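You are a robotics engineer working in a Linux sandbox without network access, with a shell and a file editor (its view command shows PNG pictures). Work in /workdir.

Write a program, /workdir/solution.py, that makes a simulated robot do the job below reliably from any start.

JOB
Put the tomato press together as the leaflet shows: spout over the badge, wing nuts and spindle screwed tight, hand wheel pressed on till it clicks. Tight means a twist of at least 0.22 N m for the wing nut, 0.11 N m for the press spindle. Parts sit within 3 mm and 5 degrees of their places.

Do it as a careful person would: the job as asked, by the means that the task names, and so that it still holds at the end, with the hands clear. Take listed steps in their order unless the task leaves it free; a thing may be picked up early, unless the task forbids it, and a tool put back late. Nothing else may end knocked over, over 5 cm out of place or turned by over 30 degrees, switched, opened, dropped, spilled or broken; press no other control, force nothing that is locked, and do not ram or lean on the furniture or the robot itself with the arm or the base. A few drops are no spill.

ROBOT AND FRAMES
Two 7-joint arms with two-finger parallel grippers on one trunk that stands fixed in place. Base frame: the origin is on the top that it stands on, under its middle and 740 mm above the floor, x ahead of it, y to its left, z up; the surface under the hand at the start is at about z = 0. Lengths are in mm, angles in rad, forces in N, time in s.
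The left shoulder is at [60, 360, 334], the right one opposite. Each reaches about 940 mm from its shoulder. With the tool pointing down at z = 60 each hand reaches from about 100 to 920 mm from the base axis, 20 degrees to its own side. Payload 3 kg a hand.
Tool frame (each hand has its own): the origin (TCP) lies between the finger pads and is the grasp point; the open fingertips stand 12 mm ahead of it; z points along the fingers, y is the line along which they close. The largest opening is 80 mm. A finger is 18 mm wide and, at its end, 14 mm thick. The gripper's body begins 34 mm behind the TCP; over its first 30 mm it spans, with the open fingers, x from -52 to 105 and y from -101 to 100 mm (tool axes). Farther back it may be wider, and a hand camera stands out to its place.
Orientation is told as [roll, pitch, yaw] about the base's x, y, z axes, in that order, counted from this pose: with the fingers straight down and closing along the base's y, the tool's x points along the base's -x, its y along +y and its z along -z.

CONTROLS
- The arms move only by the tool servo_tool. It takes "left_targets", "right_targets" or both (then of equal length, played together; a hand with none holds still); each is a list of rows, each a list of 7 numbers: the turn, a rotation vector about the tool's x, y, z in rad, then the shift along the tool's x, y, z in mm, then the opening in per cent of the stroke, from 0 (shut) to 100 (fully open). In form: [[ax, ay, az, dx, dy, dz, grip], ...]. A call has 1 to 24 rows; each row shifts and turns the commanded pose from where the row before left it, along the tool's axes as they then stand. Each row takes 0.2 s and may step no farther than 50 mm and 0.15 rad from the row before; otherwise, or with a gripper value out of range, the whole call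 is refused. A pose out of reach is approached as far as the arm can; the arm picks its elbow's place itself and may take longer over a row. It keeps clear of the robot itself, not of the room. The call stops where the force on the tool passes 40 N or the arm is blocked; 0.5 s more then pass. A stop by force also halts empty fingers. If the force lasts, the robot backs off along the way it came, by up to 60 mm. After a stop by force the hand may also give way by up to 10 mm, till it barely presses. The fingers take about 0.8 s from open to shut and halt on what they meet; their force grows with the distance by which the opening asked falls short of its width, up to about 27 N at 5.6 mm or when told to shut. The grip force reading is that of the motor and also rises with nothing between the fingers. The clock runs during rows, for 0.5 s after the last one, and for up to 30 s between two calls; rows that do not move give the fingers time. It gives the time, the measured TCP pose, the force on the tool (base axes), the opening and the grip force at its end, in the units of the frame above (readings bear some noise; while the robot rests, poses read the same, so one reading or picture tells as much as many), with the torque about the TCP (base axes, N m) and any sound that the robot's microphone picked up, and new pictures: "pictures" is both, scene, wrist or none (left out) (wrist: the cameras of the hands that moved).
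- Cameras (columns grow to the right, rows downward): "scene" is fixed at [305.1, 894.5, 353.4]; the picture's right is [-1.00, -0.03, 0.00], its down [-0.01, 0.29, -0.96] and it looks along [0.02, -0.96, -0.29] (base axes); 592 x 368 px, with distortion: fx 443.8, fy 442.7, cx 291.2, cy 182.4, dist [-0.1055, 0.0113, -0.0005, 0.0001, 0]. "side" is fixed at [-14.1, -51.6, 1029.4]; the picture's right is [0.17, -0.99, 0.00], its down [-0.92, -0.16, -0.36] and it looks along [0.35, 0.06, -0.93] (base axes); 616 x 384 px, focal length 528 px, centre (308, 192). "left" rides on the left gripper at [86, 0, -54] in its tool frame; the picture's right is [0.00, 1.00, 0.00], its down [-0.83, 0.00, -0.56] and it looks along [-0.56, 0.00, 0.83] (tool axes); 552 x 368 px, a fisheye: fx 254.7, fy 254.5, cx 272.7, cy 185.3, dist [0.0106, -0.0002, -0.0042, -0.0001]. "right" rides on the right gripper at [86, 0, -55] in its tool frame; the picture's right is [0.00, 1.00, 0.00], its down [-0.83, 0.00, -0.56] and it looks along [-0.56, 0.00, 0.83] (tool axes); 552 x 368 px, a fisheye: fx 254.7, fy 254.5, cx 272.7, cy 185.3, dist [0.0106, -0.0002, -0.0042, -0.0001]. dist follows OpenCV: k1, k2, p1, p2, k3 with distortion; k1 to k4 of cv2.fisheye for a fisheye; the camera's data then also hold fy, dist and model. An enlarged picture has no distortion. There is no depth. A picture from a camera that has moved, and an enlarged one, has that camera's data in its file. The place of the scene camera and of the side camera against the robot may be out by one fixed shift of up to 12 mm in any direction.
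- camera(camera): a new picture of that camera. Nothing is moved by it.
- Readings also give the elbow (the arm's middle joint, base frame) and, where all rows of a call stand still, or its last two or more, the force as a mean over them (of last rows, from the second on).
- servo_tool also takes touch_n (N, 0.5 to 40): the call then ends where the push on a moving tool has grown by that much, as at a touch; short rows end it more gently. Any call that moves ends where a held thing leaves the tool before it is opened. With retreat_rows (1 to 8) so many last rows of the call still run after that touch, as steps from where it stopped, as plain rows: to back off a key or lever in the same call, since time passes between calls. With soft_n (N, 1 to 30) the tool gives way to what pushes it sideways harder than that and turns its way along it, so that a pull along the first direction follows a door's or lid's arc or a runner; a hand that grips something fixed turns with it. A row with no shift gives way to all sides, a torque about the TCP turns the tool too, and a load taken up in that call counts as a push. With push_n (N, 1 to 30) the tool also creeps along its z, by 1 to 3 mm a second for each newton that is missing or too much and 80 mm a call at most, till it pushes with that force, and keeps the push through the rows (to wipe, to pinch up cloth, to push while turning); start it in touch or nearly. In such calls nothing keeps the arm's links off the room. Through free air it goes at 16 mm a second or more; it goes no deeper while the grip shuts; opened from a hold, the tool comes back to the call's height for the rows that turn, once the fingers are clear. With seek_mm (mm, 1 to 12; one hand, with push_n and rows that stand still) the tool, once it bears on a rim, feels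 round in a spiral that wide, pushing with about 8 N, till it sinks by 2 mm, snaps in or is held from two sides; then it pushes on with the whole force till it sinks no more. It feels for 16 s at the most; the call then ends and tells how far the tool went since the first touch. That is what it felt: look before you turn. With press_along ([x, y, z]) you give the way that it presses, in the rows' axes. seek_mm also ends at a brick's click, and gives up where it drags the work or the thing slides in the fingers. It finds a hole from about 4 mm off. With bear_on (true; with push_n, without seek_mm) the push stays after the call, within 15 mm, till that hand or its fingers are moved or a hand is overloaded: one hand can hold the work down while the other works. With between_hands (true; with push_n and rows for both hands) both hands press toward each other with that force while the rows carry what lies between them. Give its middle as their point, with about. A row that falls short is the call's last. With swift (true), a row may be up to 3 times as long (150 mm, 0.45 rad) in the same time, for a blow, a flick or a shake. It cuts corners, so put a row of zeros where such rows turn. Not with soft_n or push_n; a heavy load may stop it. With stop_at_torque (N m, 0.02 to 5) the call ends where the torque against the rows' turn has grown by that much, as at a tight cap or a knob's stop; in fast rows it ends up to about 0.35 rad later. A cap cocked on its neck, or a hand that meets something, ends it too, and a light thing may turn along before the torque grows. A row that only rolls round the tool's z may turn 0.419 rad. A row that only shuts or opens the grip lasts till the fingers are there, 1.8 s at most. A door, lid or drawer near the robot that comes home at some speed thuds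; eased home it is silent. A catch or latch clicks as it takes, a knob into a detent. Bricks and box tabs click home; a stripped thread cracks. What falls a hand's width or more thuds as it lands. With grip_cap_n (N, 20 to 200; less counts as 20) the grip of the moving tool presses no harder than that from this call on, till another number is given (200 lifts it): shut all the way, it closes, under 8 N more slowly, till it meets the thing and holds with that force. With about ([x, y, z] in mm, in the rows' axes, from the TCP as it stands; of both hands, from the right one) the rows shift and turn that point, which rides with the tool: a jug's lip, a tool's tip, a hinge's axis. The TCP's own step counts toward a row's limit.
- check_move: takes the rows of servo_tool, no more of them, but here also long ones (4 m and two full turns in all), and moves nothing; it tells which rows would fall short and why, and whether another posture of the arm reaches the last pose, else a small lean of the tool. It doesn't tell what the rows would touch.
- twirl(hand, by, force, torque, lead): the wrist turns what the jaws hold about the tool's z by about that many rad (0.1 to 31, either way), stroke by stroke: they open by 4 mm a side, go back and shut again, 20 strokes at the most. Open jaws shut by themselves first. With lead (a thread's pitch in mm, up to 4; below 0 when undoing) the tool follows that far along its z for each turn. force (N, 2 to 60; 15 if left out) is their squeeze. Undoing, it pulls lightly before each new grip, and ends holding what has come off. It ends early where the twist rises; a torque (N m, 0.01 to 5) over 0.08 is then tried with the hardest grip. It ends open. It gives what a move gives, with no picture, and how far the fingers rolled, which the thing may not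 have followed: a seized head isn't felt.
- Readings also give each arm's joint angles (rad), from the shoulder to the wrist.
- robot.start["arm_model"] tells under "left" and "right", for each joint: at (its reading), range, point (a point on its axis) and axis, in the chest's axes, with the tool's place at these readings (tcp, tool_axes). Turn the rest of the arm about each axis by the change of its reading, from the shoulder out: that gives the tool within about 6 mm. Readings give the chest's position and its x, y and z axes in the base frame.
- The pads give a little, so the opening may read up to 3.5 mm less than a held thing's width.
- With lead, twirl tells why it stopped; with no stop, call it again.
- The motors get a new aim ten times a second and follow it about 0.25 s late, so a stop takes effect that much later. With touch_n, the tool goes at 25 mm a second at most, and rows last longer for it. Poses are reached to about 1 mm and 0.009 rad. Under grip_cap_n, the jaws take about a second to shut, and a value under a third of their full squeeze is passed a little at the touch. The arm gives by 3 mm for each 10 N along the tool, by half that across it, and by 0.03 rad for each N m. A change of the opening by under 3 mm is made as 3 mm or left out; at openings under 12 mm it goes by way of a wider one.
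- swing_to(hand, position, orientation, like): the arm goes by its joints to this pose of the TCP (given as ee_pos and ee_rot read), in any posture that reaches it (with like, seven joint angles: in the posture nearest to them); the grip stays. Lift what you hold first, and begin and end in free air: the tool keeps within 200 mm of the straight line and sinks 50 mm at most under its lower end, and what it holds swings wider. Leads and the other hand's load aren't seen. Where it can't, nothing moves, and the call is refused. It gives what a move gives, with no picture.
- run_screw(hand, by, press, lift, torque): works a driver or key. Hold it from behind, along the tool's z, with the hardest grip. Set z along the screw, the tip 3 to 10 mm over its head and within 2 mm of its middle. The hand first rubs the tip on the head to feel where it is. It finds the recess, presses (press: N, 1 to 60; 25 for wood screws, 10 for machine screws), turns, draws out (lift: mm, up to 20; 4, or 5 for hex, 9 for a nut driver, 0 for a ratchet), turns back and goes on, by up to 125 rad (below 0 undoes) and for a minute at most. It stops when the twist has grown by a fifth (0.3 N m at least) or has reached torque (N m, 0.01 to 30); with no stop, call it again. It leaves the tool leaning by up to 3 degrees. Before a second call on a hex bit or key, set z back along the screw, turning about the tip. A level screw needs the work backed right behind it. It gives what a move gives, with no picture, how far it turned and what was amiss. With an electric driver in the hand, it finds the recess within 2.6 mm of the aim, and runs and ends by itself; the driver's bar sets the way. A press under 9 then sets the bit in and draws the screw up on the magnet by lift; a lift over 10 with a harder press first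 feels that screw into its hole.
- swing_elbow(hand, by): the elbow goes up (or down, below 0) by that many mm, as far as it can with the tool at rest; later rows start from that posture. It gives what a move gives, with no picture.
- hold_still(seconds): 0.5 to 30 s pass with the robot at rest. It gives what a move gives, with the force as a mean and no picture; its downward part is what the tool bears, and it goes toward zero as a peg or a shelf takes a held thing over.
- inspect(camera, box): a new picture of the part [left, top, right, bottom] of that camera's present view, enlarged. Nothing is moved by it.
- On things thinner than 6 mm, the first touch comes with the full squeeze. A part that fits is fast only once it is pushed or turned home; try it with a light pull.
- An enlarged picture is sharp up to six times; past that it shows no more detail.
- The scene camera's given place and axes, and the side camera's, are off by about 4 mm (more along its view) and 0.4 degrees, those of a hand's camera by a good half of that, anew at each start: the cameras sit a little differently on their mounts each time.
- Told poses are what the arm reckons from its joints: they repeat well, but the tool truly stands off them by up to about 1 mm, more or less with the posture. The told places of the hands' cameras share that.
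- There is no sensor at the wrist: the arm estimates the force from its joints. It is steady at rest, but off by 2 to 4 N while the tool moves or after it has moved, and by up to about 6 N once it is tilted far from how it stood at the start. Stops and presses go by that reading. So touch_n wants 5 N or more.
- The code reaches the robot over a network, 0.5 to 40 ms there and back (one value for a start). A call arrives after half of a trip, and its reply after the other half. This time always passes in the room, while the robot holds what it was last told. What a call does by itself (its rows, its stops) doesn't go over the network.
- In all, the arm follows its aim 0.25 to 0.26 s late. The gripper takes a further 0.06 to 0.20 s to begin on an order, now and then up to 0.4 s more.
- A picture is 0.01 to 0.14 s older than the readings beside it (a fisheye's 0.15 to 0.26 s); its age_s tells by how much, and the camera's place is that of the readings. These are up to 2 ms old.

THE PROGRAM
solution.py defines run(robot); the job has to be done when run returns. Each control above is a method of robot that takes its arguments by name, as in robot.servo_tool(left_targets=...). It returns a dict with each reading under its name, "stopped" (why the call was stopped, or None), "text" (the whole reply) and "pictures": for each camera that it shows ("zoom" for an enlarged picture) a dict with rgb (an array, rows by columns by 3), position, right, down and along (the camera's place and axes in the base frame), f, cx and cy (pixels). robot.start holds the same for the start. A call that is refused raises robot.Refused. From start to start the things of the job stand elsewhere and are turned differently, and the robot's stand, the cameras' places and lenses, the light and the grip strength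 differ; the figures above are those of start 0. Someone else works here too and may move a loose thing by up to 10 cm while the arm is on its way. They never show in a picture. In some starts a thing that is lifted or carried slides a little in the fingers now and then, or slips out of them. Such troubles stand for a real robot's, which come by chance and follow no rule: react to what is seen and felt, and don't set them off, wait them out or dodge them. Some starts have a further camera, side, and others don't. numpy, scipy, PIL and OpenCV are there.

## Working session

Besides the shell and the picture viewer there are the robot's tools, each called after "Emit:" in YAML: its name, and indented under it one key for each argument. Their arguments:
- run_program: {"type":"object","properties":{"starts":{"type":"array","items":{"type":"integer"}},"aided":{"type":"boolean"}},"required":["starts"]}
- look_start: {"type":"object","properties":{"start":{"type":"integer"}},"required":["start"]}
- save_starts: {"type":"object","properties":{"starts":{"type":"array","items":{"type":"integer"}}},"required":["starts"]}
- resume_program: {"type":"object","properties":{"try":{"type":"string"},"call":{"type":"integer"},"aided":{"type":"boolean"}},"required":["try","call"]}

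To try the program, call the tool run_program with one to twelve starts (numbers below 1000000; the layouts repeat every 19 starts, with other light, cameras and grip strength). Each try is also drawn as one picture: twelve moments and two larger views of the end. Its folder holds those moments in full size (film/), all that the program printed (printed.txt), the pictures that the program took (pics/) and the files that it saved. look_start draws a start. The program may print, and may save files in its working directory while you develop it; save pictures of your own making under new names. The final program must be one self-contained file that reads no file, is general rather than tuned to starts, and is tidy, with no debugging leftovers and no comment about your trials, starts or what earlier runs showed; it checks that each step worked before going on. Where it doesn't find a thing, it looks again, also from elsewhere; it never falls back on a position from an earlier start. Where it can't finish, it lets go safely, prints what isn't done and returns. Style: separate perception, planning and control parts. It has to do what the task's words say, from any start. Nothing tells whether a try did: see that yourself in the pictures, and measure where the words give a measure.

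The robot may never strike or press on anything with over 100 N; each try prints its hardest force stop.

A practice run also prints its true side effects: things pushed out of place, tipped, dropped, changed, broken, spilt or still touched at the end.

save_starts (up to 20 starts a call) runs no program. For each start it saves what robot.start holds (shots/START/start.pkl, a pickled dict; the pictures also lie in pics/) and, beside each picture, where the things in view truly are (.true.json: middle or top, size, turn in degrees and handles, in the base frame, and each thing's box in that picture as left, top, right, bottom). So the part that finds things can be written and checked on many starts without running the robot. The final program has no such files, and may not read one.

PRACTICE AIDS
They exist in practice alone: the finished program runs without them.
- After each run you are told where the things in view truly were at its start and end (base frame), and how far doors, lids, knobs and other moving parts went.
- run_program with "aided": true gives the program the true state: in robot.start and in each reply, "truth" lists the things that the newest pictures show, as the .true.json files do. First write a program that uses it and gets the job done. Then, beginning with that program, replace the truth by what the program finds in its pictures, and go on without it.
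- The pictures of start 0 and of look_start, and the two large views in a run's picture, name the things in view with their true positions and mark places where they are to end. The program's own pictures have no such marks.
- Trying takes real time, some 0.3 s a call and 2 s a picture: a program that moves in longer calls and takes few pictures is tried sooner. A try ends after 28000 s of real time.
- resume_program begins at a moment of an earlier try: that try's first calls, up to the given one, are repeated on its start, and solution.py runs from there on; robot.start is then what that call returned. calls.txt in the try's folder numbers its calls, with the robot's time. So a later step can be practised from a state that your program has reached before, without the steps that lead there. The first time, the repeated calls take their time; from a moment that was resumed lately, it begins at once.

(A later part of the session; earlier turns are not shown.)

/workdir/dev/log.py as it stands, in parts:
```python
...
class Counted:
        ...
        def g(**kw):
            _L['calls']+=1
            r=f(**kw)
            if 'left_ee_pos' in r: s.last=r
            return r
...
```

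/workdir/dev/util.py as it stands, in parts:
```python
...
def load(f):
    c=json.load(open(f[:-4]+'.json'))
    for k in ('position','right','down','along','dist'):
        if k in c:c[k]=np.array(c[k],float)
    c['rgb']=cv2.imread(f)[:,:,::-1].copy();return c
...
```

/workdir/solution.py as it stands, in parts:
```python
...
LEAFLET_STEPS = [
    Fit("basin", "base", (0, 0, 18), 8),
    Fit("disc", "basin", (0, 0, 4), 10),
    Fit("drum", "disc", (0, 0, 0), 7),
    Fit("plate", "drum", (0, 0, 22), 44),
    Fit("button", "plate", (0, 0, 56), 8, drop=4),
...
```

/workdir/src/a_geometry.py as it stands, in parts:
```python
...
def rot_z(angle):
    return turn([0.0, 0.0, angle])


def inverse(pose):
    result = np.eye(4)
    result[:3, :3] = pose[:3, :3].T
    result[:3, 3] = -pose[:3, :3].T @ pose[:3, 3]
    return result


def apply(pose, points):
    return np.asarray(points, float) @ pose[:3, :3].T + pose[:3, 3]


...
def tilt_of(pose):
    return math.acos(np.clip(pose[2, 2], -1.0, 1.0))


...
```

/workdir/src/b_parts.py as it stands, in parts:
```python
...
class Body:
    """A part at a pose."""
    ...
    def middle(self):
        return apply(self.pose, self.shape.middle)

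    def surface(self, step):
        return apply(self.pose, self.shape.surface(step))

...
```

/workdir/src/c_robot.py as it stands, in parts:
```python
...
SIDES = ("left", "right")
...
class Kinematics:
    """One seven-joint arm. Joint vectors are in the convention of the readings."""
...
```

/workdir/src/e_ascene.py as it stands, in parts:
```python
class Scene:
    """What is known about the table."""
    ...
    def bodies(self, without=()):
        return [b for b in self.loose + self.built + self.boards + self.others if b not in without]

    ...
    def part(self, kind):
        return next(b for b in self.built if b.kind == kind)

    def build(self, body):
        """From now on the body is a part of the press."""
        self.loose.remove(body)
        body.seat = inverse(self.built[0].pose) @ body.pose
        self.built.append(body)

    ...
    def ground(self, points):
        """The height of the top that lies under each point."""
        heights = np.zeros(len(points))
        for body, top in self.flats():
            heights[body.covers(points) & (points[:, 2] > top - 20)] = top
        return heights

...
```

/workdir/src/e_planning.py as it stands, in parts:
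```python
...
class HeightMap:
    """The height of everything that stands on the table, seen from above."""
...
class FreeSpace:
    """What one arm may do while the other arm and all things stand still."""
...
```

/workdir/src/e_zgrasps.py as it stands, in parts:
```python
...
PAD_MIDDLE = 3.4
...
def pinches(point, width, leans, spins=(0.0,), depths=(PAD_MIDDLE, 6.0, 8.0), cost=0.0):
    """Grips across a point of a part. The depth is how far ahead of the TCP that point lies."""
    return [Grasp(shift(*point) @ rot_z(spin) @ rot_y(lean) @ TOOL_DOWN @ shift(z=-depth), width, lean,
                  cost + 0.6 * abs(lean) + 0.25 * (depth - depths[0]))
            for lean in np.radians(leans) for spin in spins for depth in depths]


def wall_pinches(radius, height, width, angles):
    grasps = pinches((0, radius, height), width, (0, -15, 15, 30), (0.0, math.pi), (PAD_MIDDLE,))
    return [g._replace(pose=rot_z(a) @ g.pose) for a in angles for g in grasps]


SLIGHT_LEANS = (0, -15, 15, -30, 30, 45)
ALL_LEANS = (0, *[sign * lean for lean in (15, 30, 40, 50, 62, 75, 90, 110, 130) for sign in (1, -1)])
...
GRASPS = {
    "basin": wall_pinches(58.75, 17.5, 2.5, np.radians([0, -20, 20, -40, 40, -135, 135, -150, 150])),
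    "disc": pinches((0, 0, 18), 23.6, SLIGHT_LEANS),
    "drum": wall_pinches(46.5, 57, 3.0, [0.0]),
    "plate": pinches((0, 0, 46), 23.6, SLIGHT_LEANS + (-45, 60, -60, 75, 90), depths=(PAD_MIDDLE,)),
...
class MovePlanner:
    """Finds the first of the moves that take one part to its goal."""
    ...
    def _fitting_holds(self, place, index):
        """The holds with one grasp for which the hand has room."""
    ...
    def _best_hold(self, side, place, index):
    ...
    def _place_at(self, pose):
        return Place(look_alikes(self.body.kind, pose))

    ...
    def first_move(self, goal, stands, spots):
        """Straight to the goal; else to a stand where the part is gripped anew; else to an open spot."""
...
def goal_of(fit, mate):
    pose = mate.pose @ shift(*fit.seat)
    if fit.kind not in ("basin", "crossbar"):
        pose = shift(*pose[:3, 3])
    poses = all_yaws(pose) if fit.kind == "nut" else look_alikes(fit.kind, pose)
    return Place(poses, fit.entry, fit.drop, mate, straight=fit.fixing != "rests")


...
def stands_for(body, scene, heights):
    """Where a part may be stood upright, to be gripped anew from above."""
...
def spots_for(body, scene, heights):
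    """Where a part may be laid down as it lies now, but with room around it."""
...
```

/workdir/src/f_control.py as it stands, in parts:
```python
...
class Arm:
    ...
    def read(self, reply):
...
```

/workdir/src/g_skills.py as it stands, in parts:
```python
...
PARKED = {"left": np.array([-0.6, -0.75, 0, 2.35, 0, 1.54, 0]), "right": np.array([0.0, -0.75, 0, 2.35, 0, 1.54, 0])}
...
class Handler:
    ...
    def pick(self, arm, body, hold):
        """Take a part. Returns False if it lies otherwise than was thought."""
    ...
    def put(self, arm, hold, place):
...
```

```bash
cd /workdir && for f in dev/log.py dev/truth.py dev/y1.py dev/y4.py dev/fake.py dev/f1.py dev/sv.py dev/s3.py dev/p1.py dev/par.sh build.py; do echo "#### $f"; cat $f; done
```

```text
#### dev/log.py


import pickle as _pk, time as _tm, os as _os
np.set_printoptions(suppress=True,linewidth=220,precision=2,floatmode='fixed')
_L=dict(f=None,n=0,calls=0,t=0,robot=None)
def note(*a):
    if _L['f'] is None: _L['f']=open('log.txt','w')
    print('[%d]'%_L['calls'],*[('%.3f'%x if isinstance(x,float) else x) for x in a],file=_L['f'],flush=True)
def show(views,items,others=()):
    for v in views:
        im=v.rgb[:,:,::-1].astype(np.float32);g=200/max(np.percentile(im,97),1)
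        im=np.clip(255*(im*g/255)**0.75,0,255).astype(np.uint8).copy()
        for sh,pose in items:
            p,t=visible_edges(sh,pose,v,others)
            for u in v.project(apply(pose,p)): cv2.circle(im,(int(round(u[0]*16)),int(round(u[1]*16))),14,(0,255,0),-1,cv2.LINE_AA,4)
        _L['n']+=1;cv2.imwrite('s%03d_%d.jpg'%(_L['n'],_L['calls']),im)
class Counted:
    def __init__(s,r,first=0): s.r=r;s.start=r.start;s.Refused=r.Refused;_L['calls']=first;s.last=r.start
    def fill(s):
        s.start=dict(s.start);s.start['pictures']={k:s.r.camera(camera=k)['pictures'][k] for k in SIDES};return s
    def __getattr__(s,k):
        f=getattr(s.r,k)
        def g(**kw):
            _L['calls']+=1
            r=f(**kw)
            if 'left_ee_pos' in r: s.last=r
            return r
        return g
def tell(robot,kinds=None):
    r=robot.camera(camera='side')
    for t in r.get('truth',[]):
        if kinds is None or any(k in t['name'] for k in kinds): note('  TRUTH',t['name'],t['centre'],t['yaw'],t['tilt'],t.get('foot_top_z'))
#### dev/truth.py
NAMES={'press base':'base','juice basin':'basin','draining disc':'disc','pierced drum':'drum','pressing plate':'plate','thrust button':'button','press crossbar':'crossbar','column sleeve':'sleeve','washer':'washer','wing nut':'nut','press spindle':'spindle','hand wheel':'wheel','press leaflet':'leaflet'}
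def truth_scene(things):
    sc=Scene()
    for t in things:
        k=NAMES.get(t['name'])
        if not k: continue
        yaw=math.radians(t['yaw']+(90 if k=='leaflet' else 0))
        b=Body(k,shift(*t['centre'])@rot_z(yaw)@rot_x(math.radians(t['tilt']))@shift(*-SHAPES[k].middle))
        (sc.built if k=='base' else sc.others if k=='leaflet' else sc.loose).append(b)
    s=sorted((b.middle for b in sc.loose if b.kind=='sleeve'),key=lambda p:-p[1])
    w=sorted((b.middle for b in sc.loose if b.kind=='washer'),key=lambda p:-p[1])
    d=s[0]+s[1]-w[0]-w[1];a=math.atan2(d[1],d[0])-math.atan2(-15,180)
    peg=shift(s[0][0],s[0][1],0)@rot_z(a)@shift(-20,-100)
    c=np.round(peg[:2,3]/10)*10
    sc.boards=[Body('peg board',peg),Body('drying board',shift(c[0]+3,c[1]+542))]
    sc.walls=(740+c[0]-340,-635+c[1]+250)
    return sc
#### dev/y1.py
def run(robot):
    robot=Counted(robot)
    sc=truth_scene(robot.start['truth']);rig=Rig(robot,sc);hd=Handler(rig)
    for a in rig.arms.values():
        a.move(placed(a.pose,[430,a.pose[1,3],370]));a.calibrate()
    for fit in LEAFLET_STEPS[:10]:
        body=[b for b in sc.loose if b.kind==fit.kind][0]
        for rep in range(5):
            H=HeightMap(sc.bodies([body]));sp={s:rig.space(a,H,PARKED[rig.other(a).side]) for s,a in rig.arms.items()}
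            goal=goal_of(fit,sc.part(fit.mate))
            m=MovePlanner(body,sp).first_move(goal,stands_for(body,sc,H),spots_for(body,sc,H))
            note('=====',fit.kind,m.side,m.pick.grasp.lean,m.cost,m.place is goal,m.pick.opening,m.put.opening,m.put.rise)
            arm=rig.take_turn(m.side)
            if not hd.pick(arm,body,m.pick): continue
            hd.put(arm,m.put,m.place)
            if m.place is goal: break
        sc.loose.remove(body);sc.built.append(body)
        rig.park(arm);tell(robot,[fit.kind,'base'])
#### dev/y4.py
def view_posture(rig,arm,eye,aim):
    sp=rig.space(arm);poses=[];extra=[]
    for d in ((0,0,0),(0,0,40),(30,0,0),(-30,0,0),(0,30,0),(0,-30,0)):
        e=np.add(eye,d);along=unit(np.subtract(aim,e))
        for sign in (1,-1):
            right=unit(np.cross(np.cross(along,(0,sign,0)),along));f=shift(*e);f[:3,:3]=np.c_[right,np.cross(along,right),along]
            poses.append(f@rot_x(-0.19)@inverse(CAMERA_MOUNT));extra.append(np.linalg.norm(d)/40)
    Q,c=sp.best_postures(poses,arm.joints);c+=extra
    ok=np.isfinite(c);ok[ok]=sp.travel_free(Q[ok],arm.points());c[~ok]=np.inf
    note('view',eye,c.min(),Q[np.argmin(c)])
    return Q[np.argmin(c)] if ok.any() else None
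def run(robot):
    robot=Counted(robot)
    sc=Scene();sc.others=[Body('room',np.eye(4))];rig=Rig(robot,sc);out=[]
    for a in rig.arms.values():
        a.move(placed(a.pose,[430,max(a.pose[1,3],-350),370]));a.calibrate()
    for side,y in (('left',290),('right',-220)):
        a=rig.take_turn(side);a.set_opening(80.)
        for eye,aim in (((450,y,420),(325,y,0)),((210,y+110,420),(325,y,0)),((210,y-110,420),(325,y,0)),((230,y-60,450),(600,y-170,50))):
            q=view_posture(rig,a,eye,aim)
            if q is None: continue
            rig.travel(a,q);a.rest()
            for lo,hi in ((((-180,-165),(45,60)),((-45,-165),(180,60))) if aim[2]==0 else (((-180,-170),(180,70)),)):
                v=a.zoom(lo,hi);out.append((v.rgb,v.pose,v.focal,v.centre,v.blockers[0][1],v.blockers[1][1],side,aim[2]>0))
    _pk.dump((out,robot.start.get('truth')),open('survey.pkl','wb'))
SHAPES['room']=Shape(box(100,760,-560,640,0,170),box(540,760,-320,400,0,275))
#### dev/fake.py
import pickle,json,glob
class Fake:
    class Refused(Exception): pass
    def __init__(s,n):
        s.start=pickle.load(open(f'/workdir/shots/{n}/start.pkl','rb'))
        s.start['truth']=max((json.load(open(f))['things'] for f in glob.glob(f'/workdir/shots/{n}/pics/*.true.json')),key=len)
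        s.K={k:Kinematics(k,s.start) for k in SIDES};s.q={k:np.array(s.start[k+'_joint angles']) for k in SIDES};s.gap={k:80. for k in SIDES};s.n=0;s.zooms=0
    def rep(s,stop=None):
        s.n+=1;r={'stopped':stop,'text':'','t':s.n}
        for k in SIDES:
            T=s.K[k].tool(s.q[k]);r.update({k+'_ee_pos':T[:3,3],k+'_ee_rot':angles_of(T),k+'_joint angles':s.q[k],k+'_finger_gap':s.gap[k],k+'_finger_force':0,k+'_ft_force':[0,0,0],k+'_torque':[0,0,0]})
        return r
    def swing_to(s,hand,position,orientation,like):
        s.q[hand]=np.array(like);return s.rep()
    def servo_tool(s,**kw):
        for k in SIDES:
            T=s.K[k].tool(s.q[k]);rows=kw.get(k+'_targets',[]);assert len(rows)<=24
            for r in rows:
                assert np.linalg.norm(r[3:6])<=50 and (np.linalg.norm(r[:3])<=.15 or (abs(r[2])<.419 and not r[0] and not r[1])),r
                T=T@shift(*r[3:6])@turn(r[:3]);q=s.K[k].follow(s.q[k],T)
                if q is None or s.K[k].slack(q)<0: return s.rep('out of reach')
                s.q[k]=q;s.gap[k]=r[6]*.8
        return s.rep()
    def hold_still(s,**k): return s.rep()
    def inspect(s,camera,box):
        s.zooms+=1;r=s.rep();T=s.K[camera].tool(s.q[camera])@CAMERA_MOUNT
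        r['pictures']={'zoom':dict(rgb=np.zeros((60,60,3),np.uint8),position=T[:3,3],right=T[:3,0],down=T[:3,1],along=T[:3,2],f=60.,cx=30,cy=30)};return r
    camera=hold_still
#### dev/f1.py
import sys,os,time
os.makedirs('/tmp/f',exist_ok=True);os.chdir('/tmp/f')
exec(open('/workdir/solution.py').read());exec(open('/workdir/dev/fake.py').read())
Arm.calibrate=lambda s:True
for n in map(int,sys.argv[1:]):
    t=time.time();f=Fake(n);run(f);print(n,f.n,f.zooms,round(time.time()-t))
#### dev/sv.py
exec(open('/workdir/dev/vis.py').read());exec(open('/workdir/dev/truth.py').read())
def note(*a): pass
def survey_of(n):
    V,T=pickle.load(open(glob.glob(f'/workdir/runs/*_start{n}/survey.pkl')[-1],'rb'));out=[]
    for v in V:
        w=View(v[0],v[1],v[2],v[3],[(FINGER,v[4]),(FINGER,v[5])]);w.side,w.room=v[6:];out.append(w)
    return out,T
STARTS=[int(f.split('start')[1].split('/')[0]) for f in sorted(glob.glob('/workdir/runs/*/survey.pkl'))]
#### dev/s3.py
exec(open('/workdir/dev/sv.py').read())
POSES=pickle.load(open('dev/poses.pkl','rb'))
def prep(n):
    V,T=survey_of(n)
    for side in SIDES:
        w=wood_chroma([v for v in V if v.side==side and not v.room])
        for v in V:
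            if v.side==side: v.wood=w
    return V,[Body(*p) for p in POSES[n][0]]
def dist(b,p):
    c=Body(b.kind,p);ang=np.degrees(math.acos(np.clip(p[:3,2]@b.pose[:3,2],-1,1)))
    L=LOOKS[b.kind];c0=p[:3,0]@b.pose[:3,0]
    if L.mark or not L.round: ang=max(ang,np.degrees(math.acos(np.clip(c0 if L.mark or b.kind=='leaflet' else abs(c0),-1,1))))
    return np.linalg.norm(c.middle-b.middle),ang
def note(*a): NOTES.append(a)
if __name__=='__main__':
  for n in map(int,sys.argv[1:]):
    V,B=prep(n);out=[];sc=Scene();T=time.time();NOTES=[]
    read_walls(sc,V);read_table(sc,[v for v in V if not v.room],[v for v in V if v.room]);t1=time.time()-T
    for rep in range(2):
      for b in B:
        x=min([dist(b,r.pose) for r in sc.bodies() if r.kind==b.kind]+[(999,0)])
        if x[0]>(3 if b.kind!='leaflet' else 9) or x[1]>8: out.append('%s!(%.0f,%.0f)'%(b.kind,*x))
      if rep==0: out.append(str([[round(y[0],2) for y in x[1]] for x in NOTES if x[0]=='disc']));read_table(sc,[v for v in V if not v.room],[]);out.append('|')
    print(n,'%.0fs %.0fs'%(t1,time.time()-T-t1),*out,flush=True)
    pickle.dump(([(b.kind,b.pose) for b in sc.bodies()],sc.walls),open(f'dev/found{n}.pkl','wb'))
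#### dev/p1.py
exec(open('/workdir/dev/vis.py').read());exec(open('/workdir/dev/truth.py').read())
PARK={'left':np.array([-0.6,-0.75,0,2.35,0,1.54,0]),'right':np.array([0.0,-0.75,0,2.35,0,1.54,0])}
def load_poses(n):
    try: return pickle.load(open('/workdir/dev/poses.pkl','rb'))[n]
    except Exception: return None
for n in map(int,sys.argv[1:]):
    S=pickle.load(open(f'shots/{n}/start.pkl','rb'))
    sc=truth_scene(max((json.load(open(f))['things'] for f in glob.glob(f'shots/{n}/pics/*.true.json')),key=len))
    K={s:Kinematics(s,S) for s in SIDES};out=[];T0=time.time()
    for fit in LEAFLET_STEPS:
        body=[b for b in sc.loose if b.kind==fit.kind][0]
        txt=fit.kind+':'
        for rep in range(4):
            t=time.time()
            H=HeightMap(sc.bodies([body]));sp={s:FreeSpace(H,sc.walls,K[s],K[o],PARK[o]) for s,o in zip(SIDES,SIDES[::-1])}
            goal=goal_of(fit,sc.part(fit.mate))
            m=MovePlanner(body,sp).first_move(goal,stands_for(body,sc,H),spots_for(body,sc,H))
            if m is None: txt+=' NONE(%.0fs)'%(time.time()-t);body.pose=goal.poses[0];break
            txt+=' %s%d/%.1f'%(m.side[0],np.degrees(m.pick.grasp.lean),m.cost)+('' if m.place is goal else '>%s(%d)'%(m.place.support.kind[:3],m.put.part[2,3]))+('(%.0fs)'%(time.time()-t) if time.time()-t>8 else '')
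            body.pose=m.put.part
            if m.place is goal: break
        out.append(txt);sc.loose.remove(body);sc.built.append(body)
    print(n,'%.0fs'%(time.time()-T0),' | '.join(out),flush=True)
#### dev/par.sh
#!/bin/bash
# par.sh script "args1" "args2"
export OMP_NUM_THREADS=1 OPENBLAS_NUM_THREADS=1
timeout 560 python3 $1 $2 > /tmp/o1 2>&1 & timeout 560 python3 $1 $3 >/tmp/o2 2>&1; wait; cat /tmp/o1 /tmp/o2 | sed 's/np.float64//g'
#### build.py
import sys,glob
"""build.py [extra files]: concatenates src/*.py (without the task, if an extra file is given) into solution.py"""
extra=sys.argv[1:]
files=sorted(glob.glob('src/*.py'))
open('solution.py','w').write(''.join(open(f).read() for f in files+extra))
```

View /workdir/start0/pics/000_side.png

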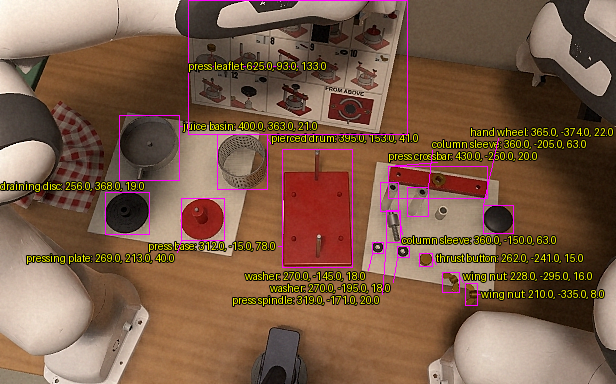

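```bash
cd /workdir && cat runs/017_start8/log.txt | cut -c1-200 | head -150; ls runs/017_start8 | head -20; cat dev/vis.py | head -20
```

```text
[9] mount left [ 2.35  3.72 -1.06] 0.855
[18] mount right [ 0.99  2.23 -5.78] 0.879
[18] ===== basin left 0.000 0.147 True 14.500 14.500 0.000
[27] pick basin left [400.52 409.11  20.24] 0.006 moved [-0.53 -1.16 -0.33] 0.688
[29] settle 1 [-0.27 -0.22 -0.03] 0.006
[30] down None [ 0.47 -0.78  0.13] [ 0.30 -0.50 -0.20]
[31] shut 3.400 36.500 [ 0.17 -0.58 -0.07] [-0.50 -0.50 -0.60]
[33] lifted 3.400 [-0.10 -1.30 -1.90] None
[42] grip basin [-2.04  0.20  0.78] [0.01 0.00 0.04] 0.808
[42] target base [286.63  64.43   1.34] [ 0.13 -0.57  1.59] 0.710
[44] settle 1 [0.27 0.14 0.24] 0.008
[45] lower None [-0.17  0.31  3.86] [-0.40 -0.70 -1.10] [ 0.02 -0.13  0.13]
[46] lower None [ 0.34  0.25 -2.31] [-0.60 -1.10  0.50] [ 0.12 -0.13  0.09]
[47] open 14.400 [-0.30 -1.50  0.00]
[52]   TRUTH press base [285.0, 65.0, 78.0] -90.000 0 [0.0, 156.0]
[52]   TRUTH juice basin [275.0, 64.0, 31.0] -85.000 0 [18.0, 44.0]
[52] ===== disc left 0.785 2.244 True 35.600 35.600 0.000
[61] pick disc left [256.73 415.76  14.39] 0.076 moved [-1.23  0.59 -4.22] 0.848
[61] ===== disc left 0.785 2.411 True 35.600 35.600 0.000
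[69] pick disc left [256.65 415.35  15.22] 0.078 moved [-0.04 -0.07  0.78] 0.844
[73] settle 3 [-0.20 -0.01  0.32] 0.006
[74] down stopped in row 8 (left hand): the force on the tool changed by as much as was asked; the commanded pose now lies on the row's line, as far along as the tool got [1.00 0.41 2.98] [ 0.10 -0.60
[75] shut 22.400 37.200 [1.00 0.31 3.18] [-0.50 -0.50  2.70]
[77] lifted 21.600 [-1.00 -0.80  0.10] None
[86] grip disc [-0.90 -0.21  0.34] [0.00 0.03 0.00] 0.836
[86] target basin [287.69  65.57  16.23] [ 1.06  1.14 -3.11] 0.736
[91] settle 4 [0.23 0.03 0.07] 0.003
[92] lower None [ 0.17 -0.33  4.83] [-0.20 -3.20  3.40] [ 0.22 -0.37 -0.17]
[93] lower None [-0.03 -0.13  3.63] [-0.80 -3.00  1.40] [ 0.30 -0.31 -0.19]
[94] lower None [-0.43 -0.33 -1.97] [-1.40 -3.00  2.40] [ 0.19 -0.20 -0.14]
[95] open 35.600 [-1.10 -3.00  1.80]
[100]   TRUTH press base [285.0, 65.0, 78.0] -90.000 0 [0.0, 156.0]
[100]   TRUTH draining disc [286.0, 65.0, 33.0] -105.000 0 [22.0, 44.0]
[100] ===== drum left 0.000 0.167 True 15.000 15.000 0.000
[109] pick drum left [405.57 243.91  40.17] 0.007 moved [-0.55 -1.58 -0.70] 0.810
[114] settle 4 [-0.52  0.19 -0.30] 0.005
[115] down None [ 0.72 -0.39 -0.70] [0.00 0.50 0.00]
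[116] shut 3.600 36.800 [ 0.82 -0.39 -0.70] [0.00 0.00 0.00]
[118] lifted 3.600 [-0.20 -0.10 -1.40] None
[129] grip drum [-2.20  0.61  0.04] [ 0.00 -0.00 -0.07] 0.794
[129] target disc [285.39  63.73  20.86] [-2.30 -1.84  0.63] 0.757
[133] settle 3 [-0.11 -0.18  0.70] 0.001
[134] lower None [ 0.51 -0.42  4.20] [ 0.40 -0.20 -1.20] [-0.09  0.02  0.07]
[135] lower stopped in row 8 (left hand): the force on the tool changed by as much as was asked; the commanded pose now lies on the row's line, as far along as the tool got [ 0.39 -0.42  0.55] [-1.00 
[136] open 14.700 [-1.00 -0.30  0.60]
[141]   TRUTH press base [285.0, 65.0, 78.0] -90.000 0 [0.0, 156.0]
[141]   TRUTH pierced drum [287.0, 64.0, 55.0] -91.000 0 [22.0, 88.0]
[141] ===== plate right 0.000 0.977 True 35.600 35.600 0.000
[151] pick plate right [268.63 259.39  39.55] 0.005 moved [-1.34 -0.69 -0.45] 0.839
[154] settle 2 [ 0.16 -0.39  0.40] 0.005
[155] down None [0.04 0.29 0.40] [0.60 0.70 1.80]
[156] shut 23.700 36.800 [-0.06  0.29  0.40] [0.30 1.40 1.70]
[158] lifted 23.700 [-0.80  1.50 -1.10] None
[168] grip plate [-0.97  0.32  0.07] [ 0.00 -0.00 -0.00] 0.848
[168] target drum [286.04  64.78  19.94] [ 0.64  1.05 -0.92] 0.855
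[169] settle 0 [-0.10 -0.16 -0.19] 0.006
[170] lower None [-0.00  0.56 39.19] [-1.10  1.80 -1.20] [-0.21 -0.13  0.08]
[171] lower None [0.40 0.16 4.09] [-1.10  2.80 -1.90] [-0.20 -0.22  0.18]
[172] lower stopped in row 5 (right hand): the force on the tool changed by as much as was asked; the commanded pose now lies on the row's line, as far along as the tool got [0.37 0.43 1.69] [-0.60  2
[173] open 35.600 [-0.60  2.40  0.00]
[178]   TRUTH press base [285.0, 65.0, 78.0] -90.000 0 [0.0, 156.0]
[178]   TRUTH pressing plate [287.0, 65.0, 76.0] -118.000 0 [44.0, 108.0]
[178] ===== button left 0.000 1.623 True 36.000 36.000 0.000
[191] pick button left [ 335.68 -268.27   14.52] 0.003 moved [-0.14  0.65 -0.47] 0.865
[192] settle 0 [ 0.11 -0.43 -0.27] 0.005
[193] down None [ 0.29  0.43 -0.53] [0.50 0.10 0.10]
[194] shut 22.900 37.400 [ 0.29  0.43 -0.43] [0.40 0.00 0.50]
[196] lifted 22.900 [-0.90 -0.40  0.50] None
[206] grip button [-1.49 -0.08  2.46] [ 0.01 -0.01  0.00] 0.844
[206] target plate [286.89  64.01  43.86] [ 0.86 -0.77  1.93] 0.827
[207] settle 0 [0.21 0.01 0.01] 0.001
[208] lower None [ 0.09 -0.31  4.29] [ 0.50 -0.90 -0.40] [0.08 0.10 0.20]
[209] lower None [ 0.19  0.19 -0.31] [-1.20 -1.30  0.50] [ 0.28 -0.11  0.10]
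[210] open 35.600 [-0.80 -0.90  0.10]
[215]   TRUTH press base [285.0, 65.0, 78.0] -90.000 0 [0.0, 156.0]
[215]   TRUTH thrust button [287.0, 65.0, 107.0] -180.000 0 [100.0, 114.0]
[215] ===== sleeve left 0.000 1.265 True 32.000 32.000 0.000
[224] pick sleeve left [361.32 -99.61  62.63] 0.006 moved [ 0.85  0.37 -0.37] 0.821
[227] settle 2 [-0.05  0.27 -0.37] 0.005
[228] down None [ 0.95 -0.07 -0.43] [-1.10 -0.90 -0.50]
[229] shut 18.200 36.900 [ 0.95  0.03 -0.33] [-1.10 -0.70 -0.30]
[231] lifted 18.200 [ 0.30  0.20 -1.30] None
[240] grip sleeve [-0.20  0.44  0.16] [-0.00 -0.00  0.00] 0.863
[240] target base [287.26  65.23   0.64] [ 0.34  0.80 -0.70] 0.784
[241] settle 0 [ 0.24 -0.00 -0.03] 0.002
[242] lower None [ -0.26  -0.10 132.83] [-1.00 -0.90 -0.90] [-0.05 -0.07  0.23]
[244] lower None [-0.54  0.00  4.63] [ 0.10 -1.80  1.00] [ 0.21 -0.04  0.09]
[245] lower None [-0.54  0.40  0.33] [-0.10 -1.00  0.30] [-0.10 -0.03  0.28]
[246] open 32.200 [ 0.00 -1.00  0.90]
[251]   TRUTH press base [285.0, 65.0, 78.0] -90.000 0 [0.0, 156.0]
[251]   TRUTH column sleeve [285.0, -17.0, 73.0] -68.000 0 [18.0, 128.0]
[251]   TRUTH column sleeve [360.0, -155.0, 63.0] -90.000 0 [8.0, 118.0]
[251] ===== sleeve right 0.000 1.733 True 32.000 32.000 0.000
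[259] pick sleeve right [ 360.67 -154.84   61.70] 0.002 moved [ 0.35 -0.00 -1.30] 0.886
[263] settle 3 [ 0.35  0.00 -0.20] 0.005
[264] down None [-0.05 -0.40 -0.20] [ 1.30  2.00 -0.30]
[265] shut 19.000 37.500 [-0.05 -0.40 -0.10] [ 1.40  2.10 -0.20]
[267] lifted 19.000 [ 0.20  1.40 -0.70] None
[276] grip sleeve [-1.01  1.96 -0.25] [-0.00 -0.00  0.00] 0.860
[276] target base [286.44  63.19   0.76] [-1.28 -2.03  0.11] 0.804
[277] settle 0 [ 0.16 -0.12  0.11] 0.006
[278] lower None [  0.23   0.50 133.29] [-1.00  1.30 -1.10] [-0.14 -0.16  0.14]
[280] lower None [0.63 0.50 4.19] [0.60 1.60 1.00] [-0.15 -0.06  0.13]
[281] lower None [0.83 0.50 0.89] [-1.30  2.40 -1.50] [-0.26 -0.26  0.24]
[282] open 32.200 [-1.30  2.40 -0.80]
[287]   TRUTH press base [285.0, 65.0, 78.0] -90.000 0 [0.0, 156.0]
[287]   TRUTH column sleeve [285.0, -17.0, 73.0] -68.000 0 [18.0, 128.0]
[287]   TRUTH column sleeve [286.0, 147.0, 73.0] 145.000 0 [18.0, 128.0]
[287] ===== crossbar right 0.000 0.185 True 44.000 44.000 0.000
[296] pick crossbar right [ 428.94 -200.50   19.21] 0.003 moved [-1.06 -0.51 -0.79] 0.865
[298] settle 1 [-0.36 -0.11  0.21] 0.003
[299] down None [0.66 0.41 0.49] [-0.10  2.50  0.80]
[300] shut 31.900 36.800 [0.66 0.41 0.59] [-0.90  0.80  0.80]
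[302] lifted 31.900 [-0.60  2.70 -2.20] None
[311] grip crossbar [-0.34  1.46 -0.41] [-0.00  0.00 -0.00] 0.720
[311] target base [286.89  63.19  -1.49] [ 0.46 -0.00 -2.25] 0.715
[317] settle 4 [ 0.69  0.05 -0.41] 0.006
[318] lower stopped in row 9 (right hand): the force on the tool changed by as much as was asked; the commanded pose now lies on the row's line, as far along as the tool got [ 0.01  0.52 28.91] [ 0.00
[319] open 43.900 [ 0.40  0.20 -0.10]
[324]   TRUTH press base [285.0, 65.0, 78.0] -90.000 0 [0.0, 156.0]
[324]   TRUTH press crossbar [293.0, 64.0, 163.0] -91.000 29 [143.0, 183.0]
[324] ===== washer left -0.262 2.098 True 34.000 34.000 2.500
[334] pick washer left [269.20 -94.88  17.15] 0.026 moved [-0.70  0.61 -0.79] 0.808
[335] settle 0 [0.17 0.55 0.33] 0.003
[336] down None [-0.27 -0.65  0.67] [-0.20 -1.60 -0.30]
[337] shut 20.500 37.200 [-0.27 -0.65  0.67] [-0.10 -1.60 -0.40]
[339] lifted 20.500 [-0.80 -2.50  0.50] None
[349] grip washer [-1.52  1.04  1.23] [ 0.03 -0.03 -0.02] 0.814
[349] target base [284.57  64.61  -0.84] [-1.39  1.43  0.65] 0.675
[350] settle 0 [-0.20 -0.02  0.13] 0.003
[351] lower stopped in row 10 (left hand): the force on the tool changed by as much as was asked; the commanded pose now lies on the row's line, as far along as the tool got [-0.30 -0.08 11.17] [-0.80
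[352] open 33.500 [-0.50 -1.90 -0.10]
[357]   TRUTH press base [285.0, 65.0, 78.0] -90.000 0 [0.0, 156.0]
[357]   TRUTH washer [286.0, -17.0, 154.0] -83.000 7 [151.0, 157.0]
[357]   TRUTH washer [270.0, -145.0, 18.0] -90.000 0 [16.0, 19.0]
[357] ===== washer right 0.000 2.428 True 34.000 34.000 5
[361] refused right [-0.70 -0.04  0.95  2.66 -0.88  0.55 -1.79] [-0.91  0.45  1.36  2.90 -1.27  0.46 -2.26] it found no way there; nothing moved
calls.txt
film
film.png
log.txt
pics
printed.txt
s001_27.jpg
s002_27.jpg
s003_42.jpg
s004_42.jpg
s005_42.jpg
s006_61.jpg
s007_61.jpg
s008_69.jpg
s009_69.jpg
s010_86.jpg
s011_86.jpg
s012_86.jpg
s013_109.jpg
s014_109.jpg
import glob,sys,json,pickle,time
sys.path.insert(0,'/workdir/dev');sys.path.insert(0,'/workdir')
import util,mont
exec(''.join(open(f).read() for f in sorted(glob.glob('/workdir/src/*.py'))+['/workdir/dev/aid.py']))
np.set_printoptions(suppress=True,linewidth=200,precision=3)
def view_of(f,fix=np.eye(4)):
    c=util.load(f);return View(c['rgb'],camera_pose(c)@fix,c['f'],(c['cx']-.5,c['cy']-.5))
def draw(v,items,scale=1.,gain=None,crop=None):
    im=v.rgb[:,:,::-1].astype(np.float32);g=gain or 200/np.percentile(im,97)
    im=cv2.resize(np.clip(255*(im*g/255)**0.75,0,255).astype(np.uint8),None,fx=scale,fy=scale,interpolation=cv2.INTER_CUBIC)
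    allu=[]
    for sh,pose in items:
        p,t=visible_edges(sh,pose,v)
        U=(v.project(apply(pose,p))+.5)*scale-.5;allu.append(U)
        for u in U: cv2.circle(im,(int(round(u[0]*16)),int(round(u[1]*16))),14,(0,255,0),-1,cv2.LINE_AA,4)
    if crop and len(allu[0]):
        lo=np.maximum(allu[0].min(0)-crop,0).astype(int);hi=(allu[0].max(0)+crop).astype(int);im=im[lo[1]:hi[1],lo[0]:hi[0]]
    return im
def bundle(items,fix,spreads=(4,3,2,1.5,1,0.7,.5,.35,.35)):
    """items: [shape,pose,[views],doubt]; views carry .told"""
```

```bash
cd /workdir && python3 - <<'E'
import re
s=open('src/e_zgrasps.py').read()
s=s.replace('''    "basin": wall_pinches(58.75, 17.5, 2.5, np.radians([0, -20, 20, -40, 40, -135, 135, -150, 150])),
''','''    "basin": pinches((0, 0, 9), 10, (0, -15, 15), np.radians(range(30, 151, 20)), (8.5,))
    + pinches((0, 0, 9), 10, (0,), np.radians(range(-180, 1, 30)), (8.5,), cost=2.5),
''')
s=s.replace('''def wall_pinches(radius, height, width, angles):
    grasps = pinches((0, radius, height), width, (0, -15, 15, 30), (0.0, math.pi), (PAD_MIDDLE,))
    return [g._replace(pose=rot_z(a) @ g.pose) for a in angles for g in grasps]


''','')
s=s.replace('''wall_pinches(46.5, 57, 3.0, [0.0])''','''pinches((0, 46.6, 57), 3.0, (0, -15, 15, 30), (0.0, math.pi), (PAD_MIDDLE,))''')
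open('src/e_zgrasps.py','w').write(s)
E
cat > dev/p1.py <<'E'
exec(open('/workdir/dev/vis.py').read());exec(open('/workdir/dev/truth.py').read())
def note(*a): pass
def found_scene(n):
    B,walls=pickle.load(open(f'/workdir/dev/found{n}.pkl','rb'));sc=Scene();sc.walls=walls
    for k,p in B:
        b=Body(k,p);(sc.built if k=='base' else sc.others if k=='leaflet' else sc.boards if 'board' in k else sc.loose).append(b)
    return sc
def plan_all(n,only=None):
    S=pickle.load(open(f'shots/{n%19}/start.pkl','rb'));sc=found_scene(n)
    K={s:Kinematics(s,S) for s in SIDES};out=[];T0=time.time()
    for fit in LEAFLET_STEPS:
        body=[b for b in sc.loose if b.kind==fit.kind][0]
        txt=fit.kind+'(%d):'%np.degrees(tilt_of(body.pose))
        goal=goal_of(fit,sc.part(fit.mate))
        for rep in range(4):
            if only and fit.kind not in only: body.pose=goal.poses[0];break
            t=time.time()
            H=HeightMap(sc.bodies([body]));sp={s:FreeSpace(H,sc.walls,K[s],K[o],PARKED[o]) for s,o in zip(SIDES,SIDES[::-1])}
            m=MovePlanner(body,sp).first_move(goal,stands_for(body,sc,H),spots_for(body,sc,H))
            if m is None: txt+=' NONE(%.0fs)'%(time.time()-t);body.pose=goal.poses[0];break
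            txt+=' %s%d/%.1f'%(m.side[0],np.degrees(m.pick.grasp.lean),m.cost)+('' if m.place is goal else '>%s(%d)'%(m.place.support.kind[:3],m.put.part[2,3]))+('(%.0fs)'%(time.time()-t) if time.time()-t>8 else '')
            body.pose=m.put.part
            if m.place is goal: break
        if not only or fit.kind in only: out.append(txt)
        sc.build(body)
    print(n,'%.0fs'%(time.time()-T0),' | '.join(out),flush=True)
if __name__=='__main__':
    for n in map(int,sys.argv[1:]): plan_all(n)
E
dev/par.sh dev/p1.py "21 23 25 26 28" "30 32 33 35 36"
```

```text
21 11s basin(0): l0/0.5 | disc(0): r0/3.8 | drum(9): l0/0.2 | plate(0): r0/1.3 | button(0): l0/1.6 | sleeve(0): l0/1.4 | sleeve(0): l0/2.3 | crossbar(0): r0/0.7 | washer(0): l0/1.7 | washer(0): l0/2.2 | nut(91): NONE(0s) | nut(92): NONE(0s) | spindle(89): r62/2.0>peg(10) l0/1.3 | wheel(42): r0/1.7
23 16s basin(0): l0/1.3 | disc(0): l-29/5.4>dry(8) l0/2.2 | drum(0): l0/0.5 | plate(0): r0/1.0 | button(90): l-62/4.7 | sleeve(0): l0/1.4 | sleeve(0): r0/1.4 | crossbar(0): r0/0.2 | washer(0): l0/1.5 | washer(0): l-14/2.2 | nut(85): l-62/4.2>cro(141) r0/1.1 | nut(86): l62/4.0>cro(141) r0/0.4 | spindle(89): r-50/2.2>peg(8) l0/1.1 | wheel(0): l0/1.8
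25 13s basin(0): l0/1.0 | disc(0): r0/1.9 | drum(0): l0/0.1 | plate(0): r0/1.0 | button(0): l-14/2.6 | sleeve(0): l0/1.6 | sleeve(0): r0/2.6 | crossbar(0): r0/0.7 | washer(0): l-14/2.5 | washer(0): l0/2.0 | nut(82): r62/5.5>cro(144) l0/0.4 | nut(87): NONE(0s) | spindle(91): l75/4.3>peg(8) l0/1.6 | wheel(22): r0/0.8
26 13s basin(0): l0/0.9 | disc(0): l0/2.8 | drum(0): l0/0.1 | plate(0): r0/1.1 | button(0): l0/1.8 | sleeve(0): l0/1.4 | sleeve(0): r0/1.4 | crossbar(0): r0/0.3 | washer(0): l-14/2.1 | washer(0): l0/2.8 | nut(85): NONE(0s) | nut(87): NONE(0s) | spindle(86): r-40/2.1>peg(7) l0/1.2 | wheel(0): l0/2.2
28 13s basin(0): l0/0.7 | disc(0): r0/2.2 | drum(0): l0/0.1 | plate(0): r0/0.6 | button(0): l0/4.1 | sleeve(0): l0/1.6 | sleeve(0): r50/1.5 | crossbar(0): r0/1.0 | washer(0): l0/1.8 | washer(0): l0/1.7 | nut(88): NONE(0s) | nut(91): NONE(0s) | spindle(90): r75/2.4>peg(8) l0/1.5 | wheel(40): r-14/4.3>peg(6) r0/2.1
30 16s basin(0): NONE(2s) | disc(0): l29/6.7>dry(8) l0/4.1 | drum(0): r0/1.2 | plate(0): r-14/1.2 | button(0): l-14/2.4 | sleeve(0): r0/2.5 | sleeve(0): r0/1.9 | crossbar(0): r0/0.5 | washer(0): r-14/2.3 | washer(0): l0/1.9 | nut(90): NONE(0s) | nut(91): NONE(0s) | spindle(89): r62/3.1>peg(9) r0/2.1 | wheel(41): r0/2.4
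32 16s basin(0): l0/1.3 | disc(0): l45/6.1>dry(8) r0/2.6 | drum(0): l0/0.4 | plate(0): r0/0.7 | button(0): l0/0.8 | sleeve(0): l0/2.3 | sleeve(0): l0/1.3 | crossbar(26): NONE(1s) | washer(0): l0/2.3 | washer(0): l0/1.4 | nut(95): NONE(0s) | nut(95): NONE(0s) | spindle(86): r75/2.8>peg(7) l0/1.3 | wheel(0): r45/4.9>peg(5) l0/1.7
33 12s basin(0): NONE(1s) | disc(0): NONE(1s) | drum(0): r0/0.9 | plate(0): r0/1.0 | button(0): l14/2.1 | sleeve(0): l0/1.6 | sleeve(0): r50/1.9 | crossbar(0): r0/0.7 | washer(0): l0/1.7 | washer(0): r0/2.2 | nut(121): NONE(0s) | nut(84): NONE(0s) | spindle(90): r-40/1.5>peg(8) l0/1.9 | wheel(0): l0/2.3
35 13s basin(0): l0/1.2 | disc(0): l45/3.9 | drum(0): r0/0.8 | plate(0): r0/1.0 | button(27): r0/2.0 | sleeve(0): l0/1.6 | sleeve(0): r50/1.9 | crossbar(20): NONE(1s) | washer(0): l0/1.6 | washer(0): r0/2.1 | nut(130): NONE(0s) | nut(86): l-62/3.3>cro(143) r0/1.0 | spindle(88): l-40/2.7>peg(9) l0/1.9 | wheel(0): l0/2.4
36 12s basin(0): l0/0.8 | disc(0): l45/3.1 | drum(0): l0/0.3 | plate(0): r0/1.5 | button(0): l0/1.5 | sleeve(0): r0/1.6 | sleeve(0): r0/1.2 | crossbar(0): r0/2.3 | washer(0): l-14/2.2 | washer(0): l0/1.3 | nut(93): r-75/5.3>cro(143) r0/0.5 | nut(84): NONE(0s) | spindle(90): NONE(0s) | wheel(0): l0/1.5
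```

```bash
cd /workdir && cat > dev/p2.py <<'E'
exec(open('/workdir/dev/p1.py').read().split("if __name__")[0])
kind=sys.argv[1]
for n in map(int,sys.argv[2:]):
    S=pickle.load(open(f'shots/{n%19}/start.pkl','rb'));sc=found_scene(n)
    K={s:Kinematics(s,S) for s in SIDES}
    for fit in LEAFLET_STEPS:
        body=[b for b in sc.loose if b.kind==fit.kind][0];goal=goal_of(fit,sc.part(fit.mate))
        if fit.kind==kind:
            H=HeightMap(sc.bodies([body]));sp={s:FreeSpace(H,sc.walls,K[s],K[o],PARKED[o]) for s,o in zip(SIDES,SIDES[::-1])}
            P=MovePlanner(body,sp);st=P._place_at(body.pose);stands=stands_for(body,sc,H)
            print(n,body.middle.round(1),'z-row',body.pose[2,:3].round(2),'low %.1f'%body.surface(3.)[:,2].min(),'ground',sc.ground(body.middle[None]),'stands',[(s.support.kind[:3],int(s.poses[0][2,3])) for s in stands])
            for i,g in enumerate(P.grasps):
                f=P._fitting_holds(st,i)
                if f: print('   ',i,int(np.degrees(g.lean)),g.width,len(f),[s[0] for s in SIDES if P._best_hold(s,st,i)],[(len(P._fitting_holds(e,i)),''.join(s[0] for s in SIDES if P._best_hold(s,e,i))) for e in [goal]+stands[:3]])
        body.pose=goal.poses[0];sc.build(body)
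E
python3 dev/p2.py nut 21 26 28 30 2>&1 | cut -c1-200
```

```text
21 [ 217.1 -310.8   11. ] z-row [-0.02  1.   -0.03] low 3.0 ground [0.] stands [('cro', 142), ('peg', 16), ('peg', 16), ('peg', 8), ('peg', 8), ('peg', 8), ('peg', 8)]
21 [ 346.4 -298.6   16.6] z-row [ 0.3   0.95 -0.04] low 8.4 ground [8.665] stands [('peg', 16), ('peg', 16), ('peg', 8), ('peg', 8), ('peg', 8), ('peg', 8), ('peg', 8)]
26 [ 418.3 -137.1   11.8] z-row [-0.06  1.    0.08] low 3.0 ground [5.643] stands [('cro', 142), ('cro', 142), ('peg', 13), ('peg', 13), ('peg', 5), ('peg', 5), ('peg', 5), ('dry', 8)]
26 [ 314.7 -149.    13.4] z-row [0.07 1.   0.05] low 5.0 ground [5.643] stands [('cro', 142), ('cro', 142), ('peg', 13), ('peg', 13), ('peg', 5), ('peg', 5), ('peg', 5), ('dry', 8)]
28 [ 245.4 -315.3   11.1] z-row [-0.02  1.    0.03] low 2.8 ground [6.984] stands [('cro', 142), ('cro', 142), ('peg', 14), ('peg', 14), ('peg', 6), ('peg', 6), ('peg', 6), ('peg', 6)]
28 [ 290.4 -360.5   10.9] z-row [ 0.04  1.   -0.03] low 3.0 ground [6.984] stands [('cro', 142), ('peg', 14), ('peg', 14), ('peg', 6), ('peg', 6), ('peg', 6), ('peg', 6), ('peg', 6)]
30 [ 221.1 -162.7   15. ] z-row [ 0.32  0.95 -0.  ] low 6.4 ground [7.205] stands [('cro', 143), ('peg', 15), ('peg', 15), ('peg', 7), ('peg', 7), ('peg', 7), ('peg', 7), ('dry', 8)]
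30 [ 176.  -132.4   14.4] z-row [ 0.29  0.96 -0.02] low 6.4 ground [7.205] stands [('cro', 143), ('peg', 15), ('peg', 15), ('peg', 7), ('peg', 7), ('peg', 7), ('peg', 7), ('peg', 7)]
```

```bash
cd /workdir && cat > /tmp/t.py <<'E'
exec(open('/workdir/dev/p1.py').read().split("if __name__")[0])
for n in (21,23,25,26,28,30,32,33,35,36):
    T=max((json.load(open(f))['things'] for f in glob.glob(f'shots/{n%19}/pics/*.true.json')),key=len);sc=found_scene(n)
    print(n,'boards z',[round(b.pose[2,3],1) for b in sc.boards],'base z %.1f'%sc.built[0].pose[2,3])
    for t in T:
        if t['name'] in('wing nut',):
            b=min((b for b in sc.loose if b.kind=='nut'),key=lambda b:np.linalg.norm(b.middle-t['centre']))
            print('   ',t['centre'],t['tilt'],t.get('foot_top_z'),b.middle.round(1),apply(inverse(sc.boards[1].pose),b.middle).round())
E
python3 /tmp/t.py
```

```text
21 boards z [np.float64(1.4), np.float64(0.7)] base z -1.0
    [346.0, -298.0, 16.0] 90 [2.0, 29.0] [ 346.4 -298.6   16.6] [  6. -49.  16.]
    [217.0, -311.0, 10.0] 80 [-1.0, 20.0] [ 217.1 -310.8   11. ] [-123.  -61.   10.]
23 boards z [np.float64(0.1), np.float64(-1.5)] base z -2.1
    [226.0, -172.0, 16.0] 90 [8.0, 24.0] [ 226.4 -172.7   14.3] [-114.   28.   16.]
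    [310.0, -250.0, 16.0] 90 [8.0, 24.0] [ 309.9 -250.5   15.1] [-30. -50.  17.]
25 boards z [np.float64(1.6), np.float64(-1.5)] base z 0.0
    [437.0, -434.0, 9.0] 81 [-1.0, 20.0] [ 437.5 -434.5    9.8] [  97. -134.   11.]
    [231.0, -347.0, 16.0] 90 [8.0, 24.0] [ 231.8 -348.1   14.3] [-109.  -48.   16.]
26 boards z [np.float64(0.2), np.float64(-2.4)] base z -1.2
    [315.0, -149.0, 16.0] 90 [8.0, 24.0] [ 314.7 -149.    13.4] [-24.  51.  16.]
    [418.0, -138.0, 16.0] 90 [8.0, 24.0] [ 418.3 -137.1   11.8] [79. 63. 14.]
28 boards z [np.float64(2.0), np.float64(-1.0)] base z -1.3
    [244.0, -314.0, 16.0] 90 [8.0, 24.0] [ 245.4 -315.3   11.1] [-95. -15.  12.]
    [288.0, -359.0, 16.0] 90 [8.0, 24.0] [ 290.4 -360.5   10.9] [-50. -61.  12.]
30 boards z [np.float64(0.4), np.float64(-0.8)] base z -0.0
    [176.0, -133.0, 16.0] 90 [2.0, 29.0] [ 176.  -132.4   14.4] [-114.   17.   15.]
    [221.0, -163.0, 16.0] 90 [2.0, 29.0] [ 221.1 -162.7   15. ] [-69. -13.  16.]
32 boards z [np.float64(0.1), np.float64(-3.0)] base z -1.4
    [185.0, -251.0, 16.0] 90 [2.0, 29.0] [ 184.6 -250.9   12.4] [-105.   -1.   15.]
    [238.0, -236.0, 16.0] 90 [2.0, 29.0] [ 237.1 -236.2   12.5] [-52.  13.  15.]
33 boards z [np.float64(2.0), np.float64(-2.0)] base z -0.9
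    [455.0, -57.0, 7.0] 121 [-5.0, 19.0] [454.9 -58.1   5.7] [116. 142.   8.]
    [209.0, -248.0, 8.0] 90 [-6.0, 21.0] [ 207.7 -247.2    4.1] [-131.  -47.    6.]
35 boards z [np.float64(1.2), np.float64(-0.0)] base z -0.7
    [236.0, -215.0, 16.0] 90 [8.0, 24.0] [ 237.3 -214.7   15.3] [-103.  -16.   15.]
    [223.0, -59.0, 8.0] 132 [-4.0, 21.0] [224.2 -58.1   7.2] [-116.  141.    7.]
36 boards z [np.float64(0.2), np.float64(-1.3)] base z -0.7
    [293.0, -163.0, 16.0] 90 [8.0, 24.0] [ 292.8 -163.2   14.9] [-39. -18.  16.]
    [352.0, -15.0, 9.0] 82 [0.0, 19.0] [352.2 -15.7   8.9] [  2. 135.  10.]
```

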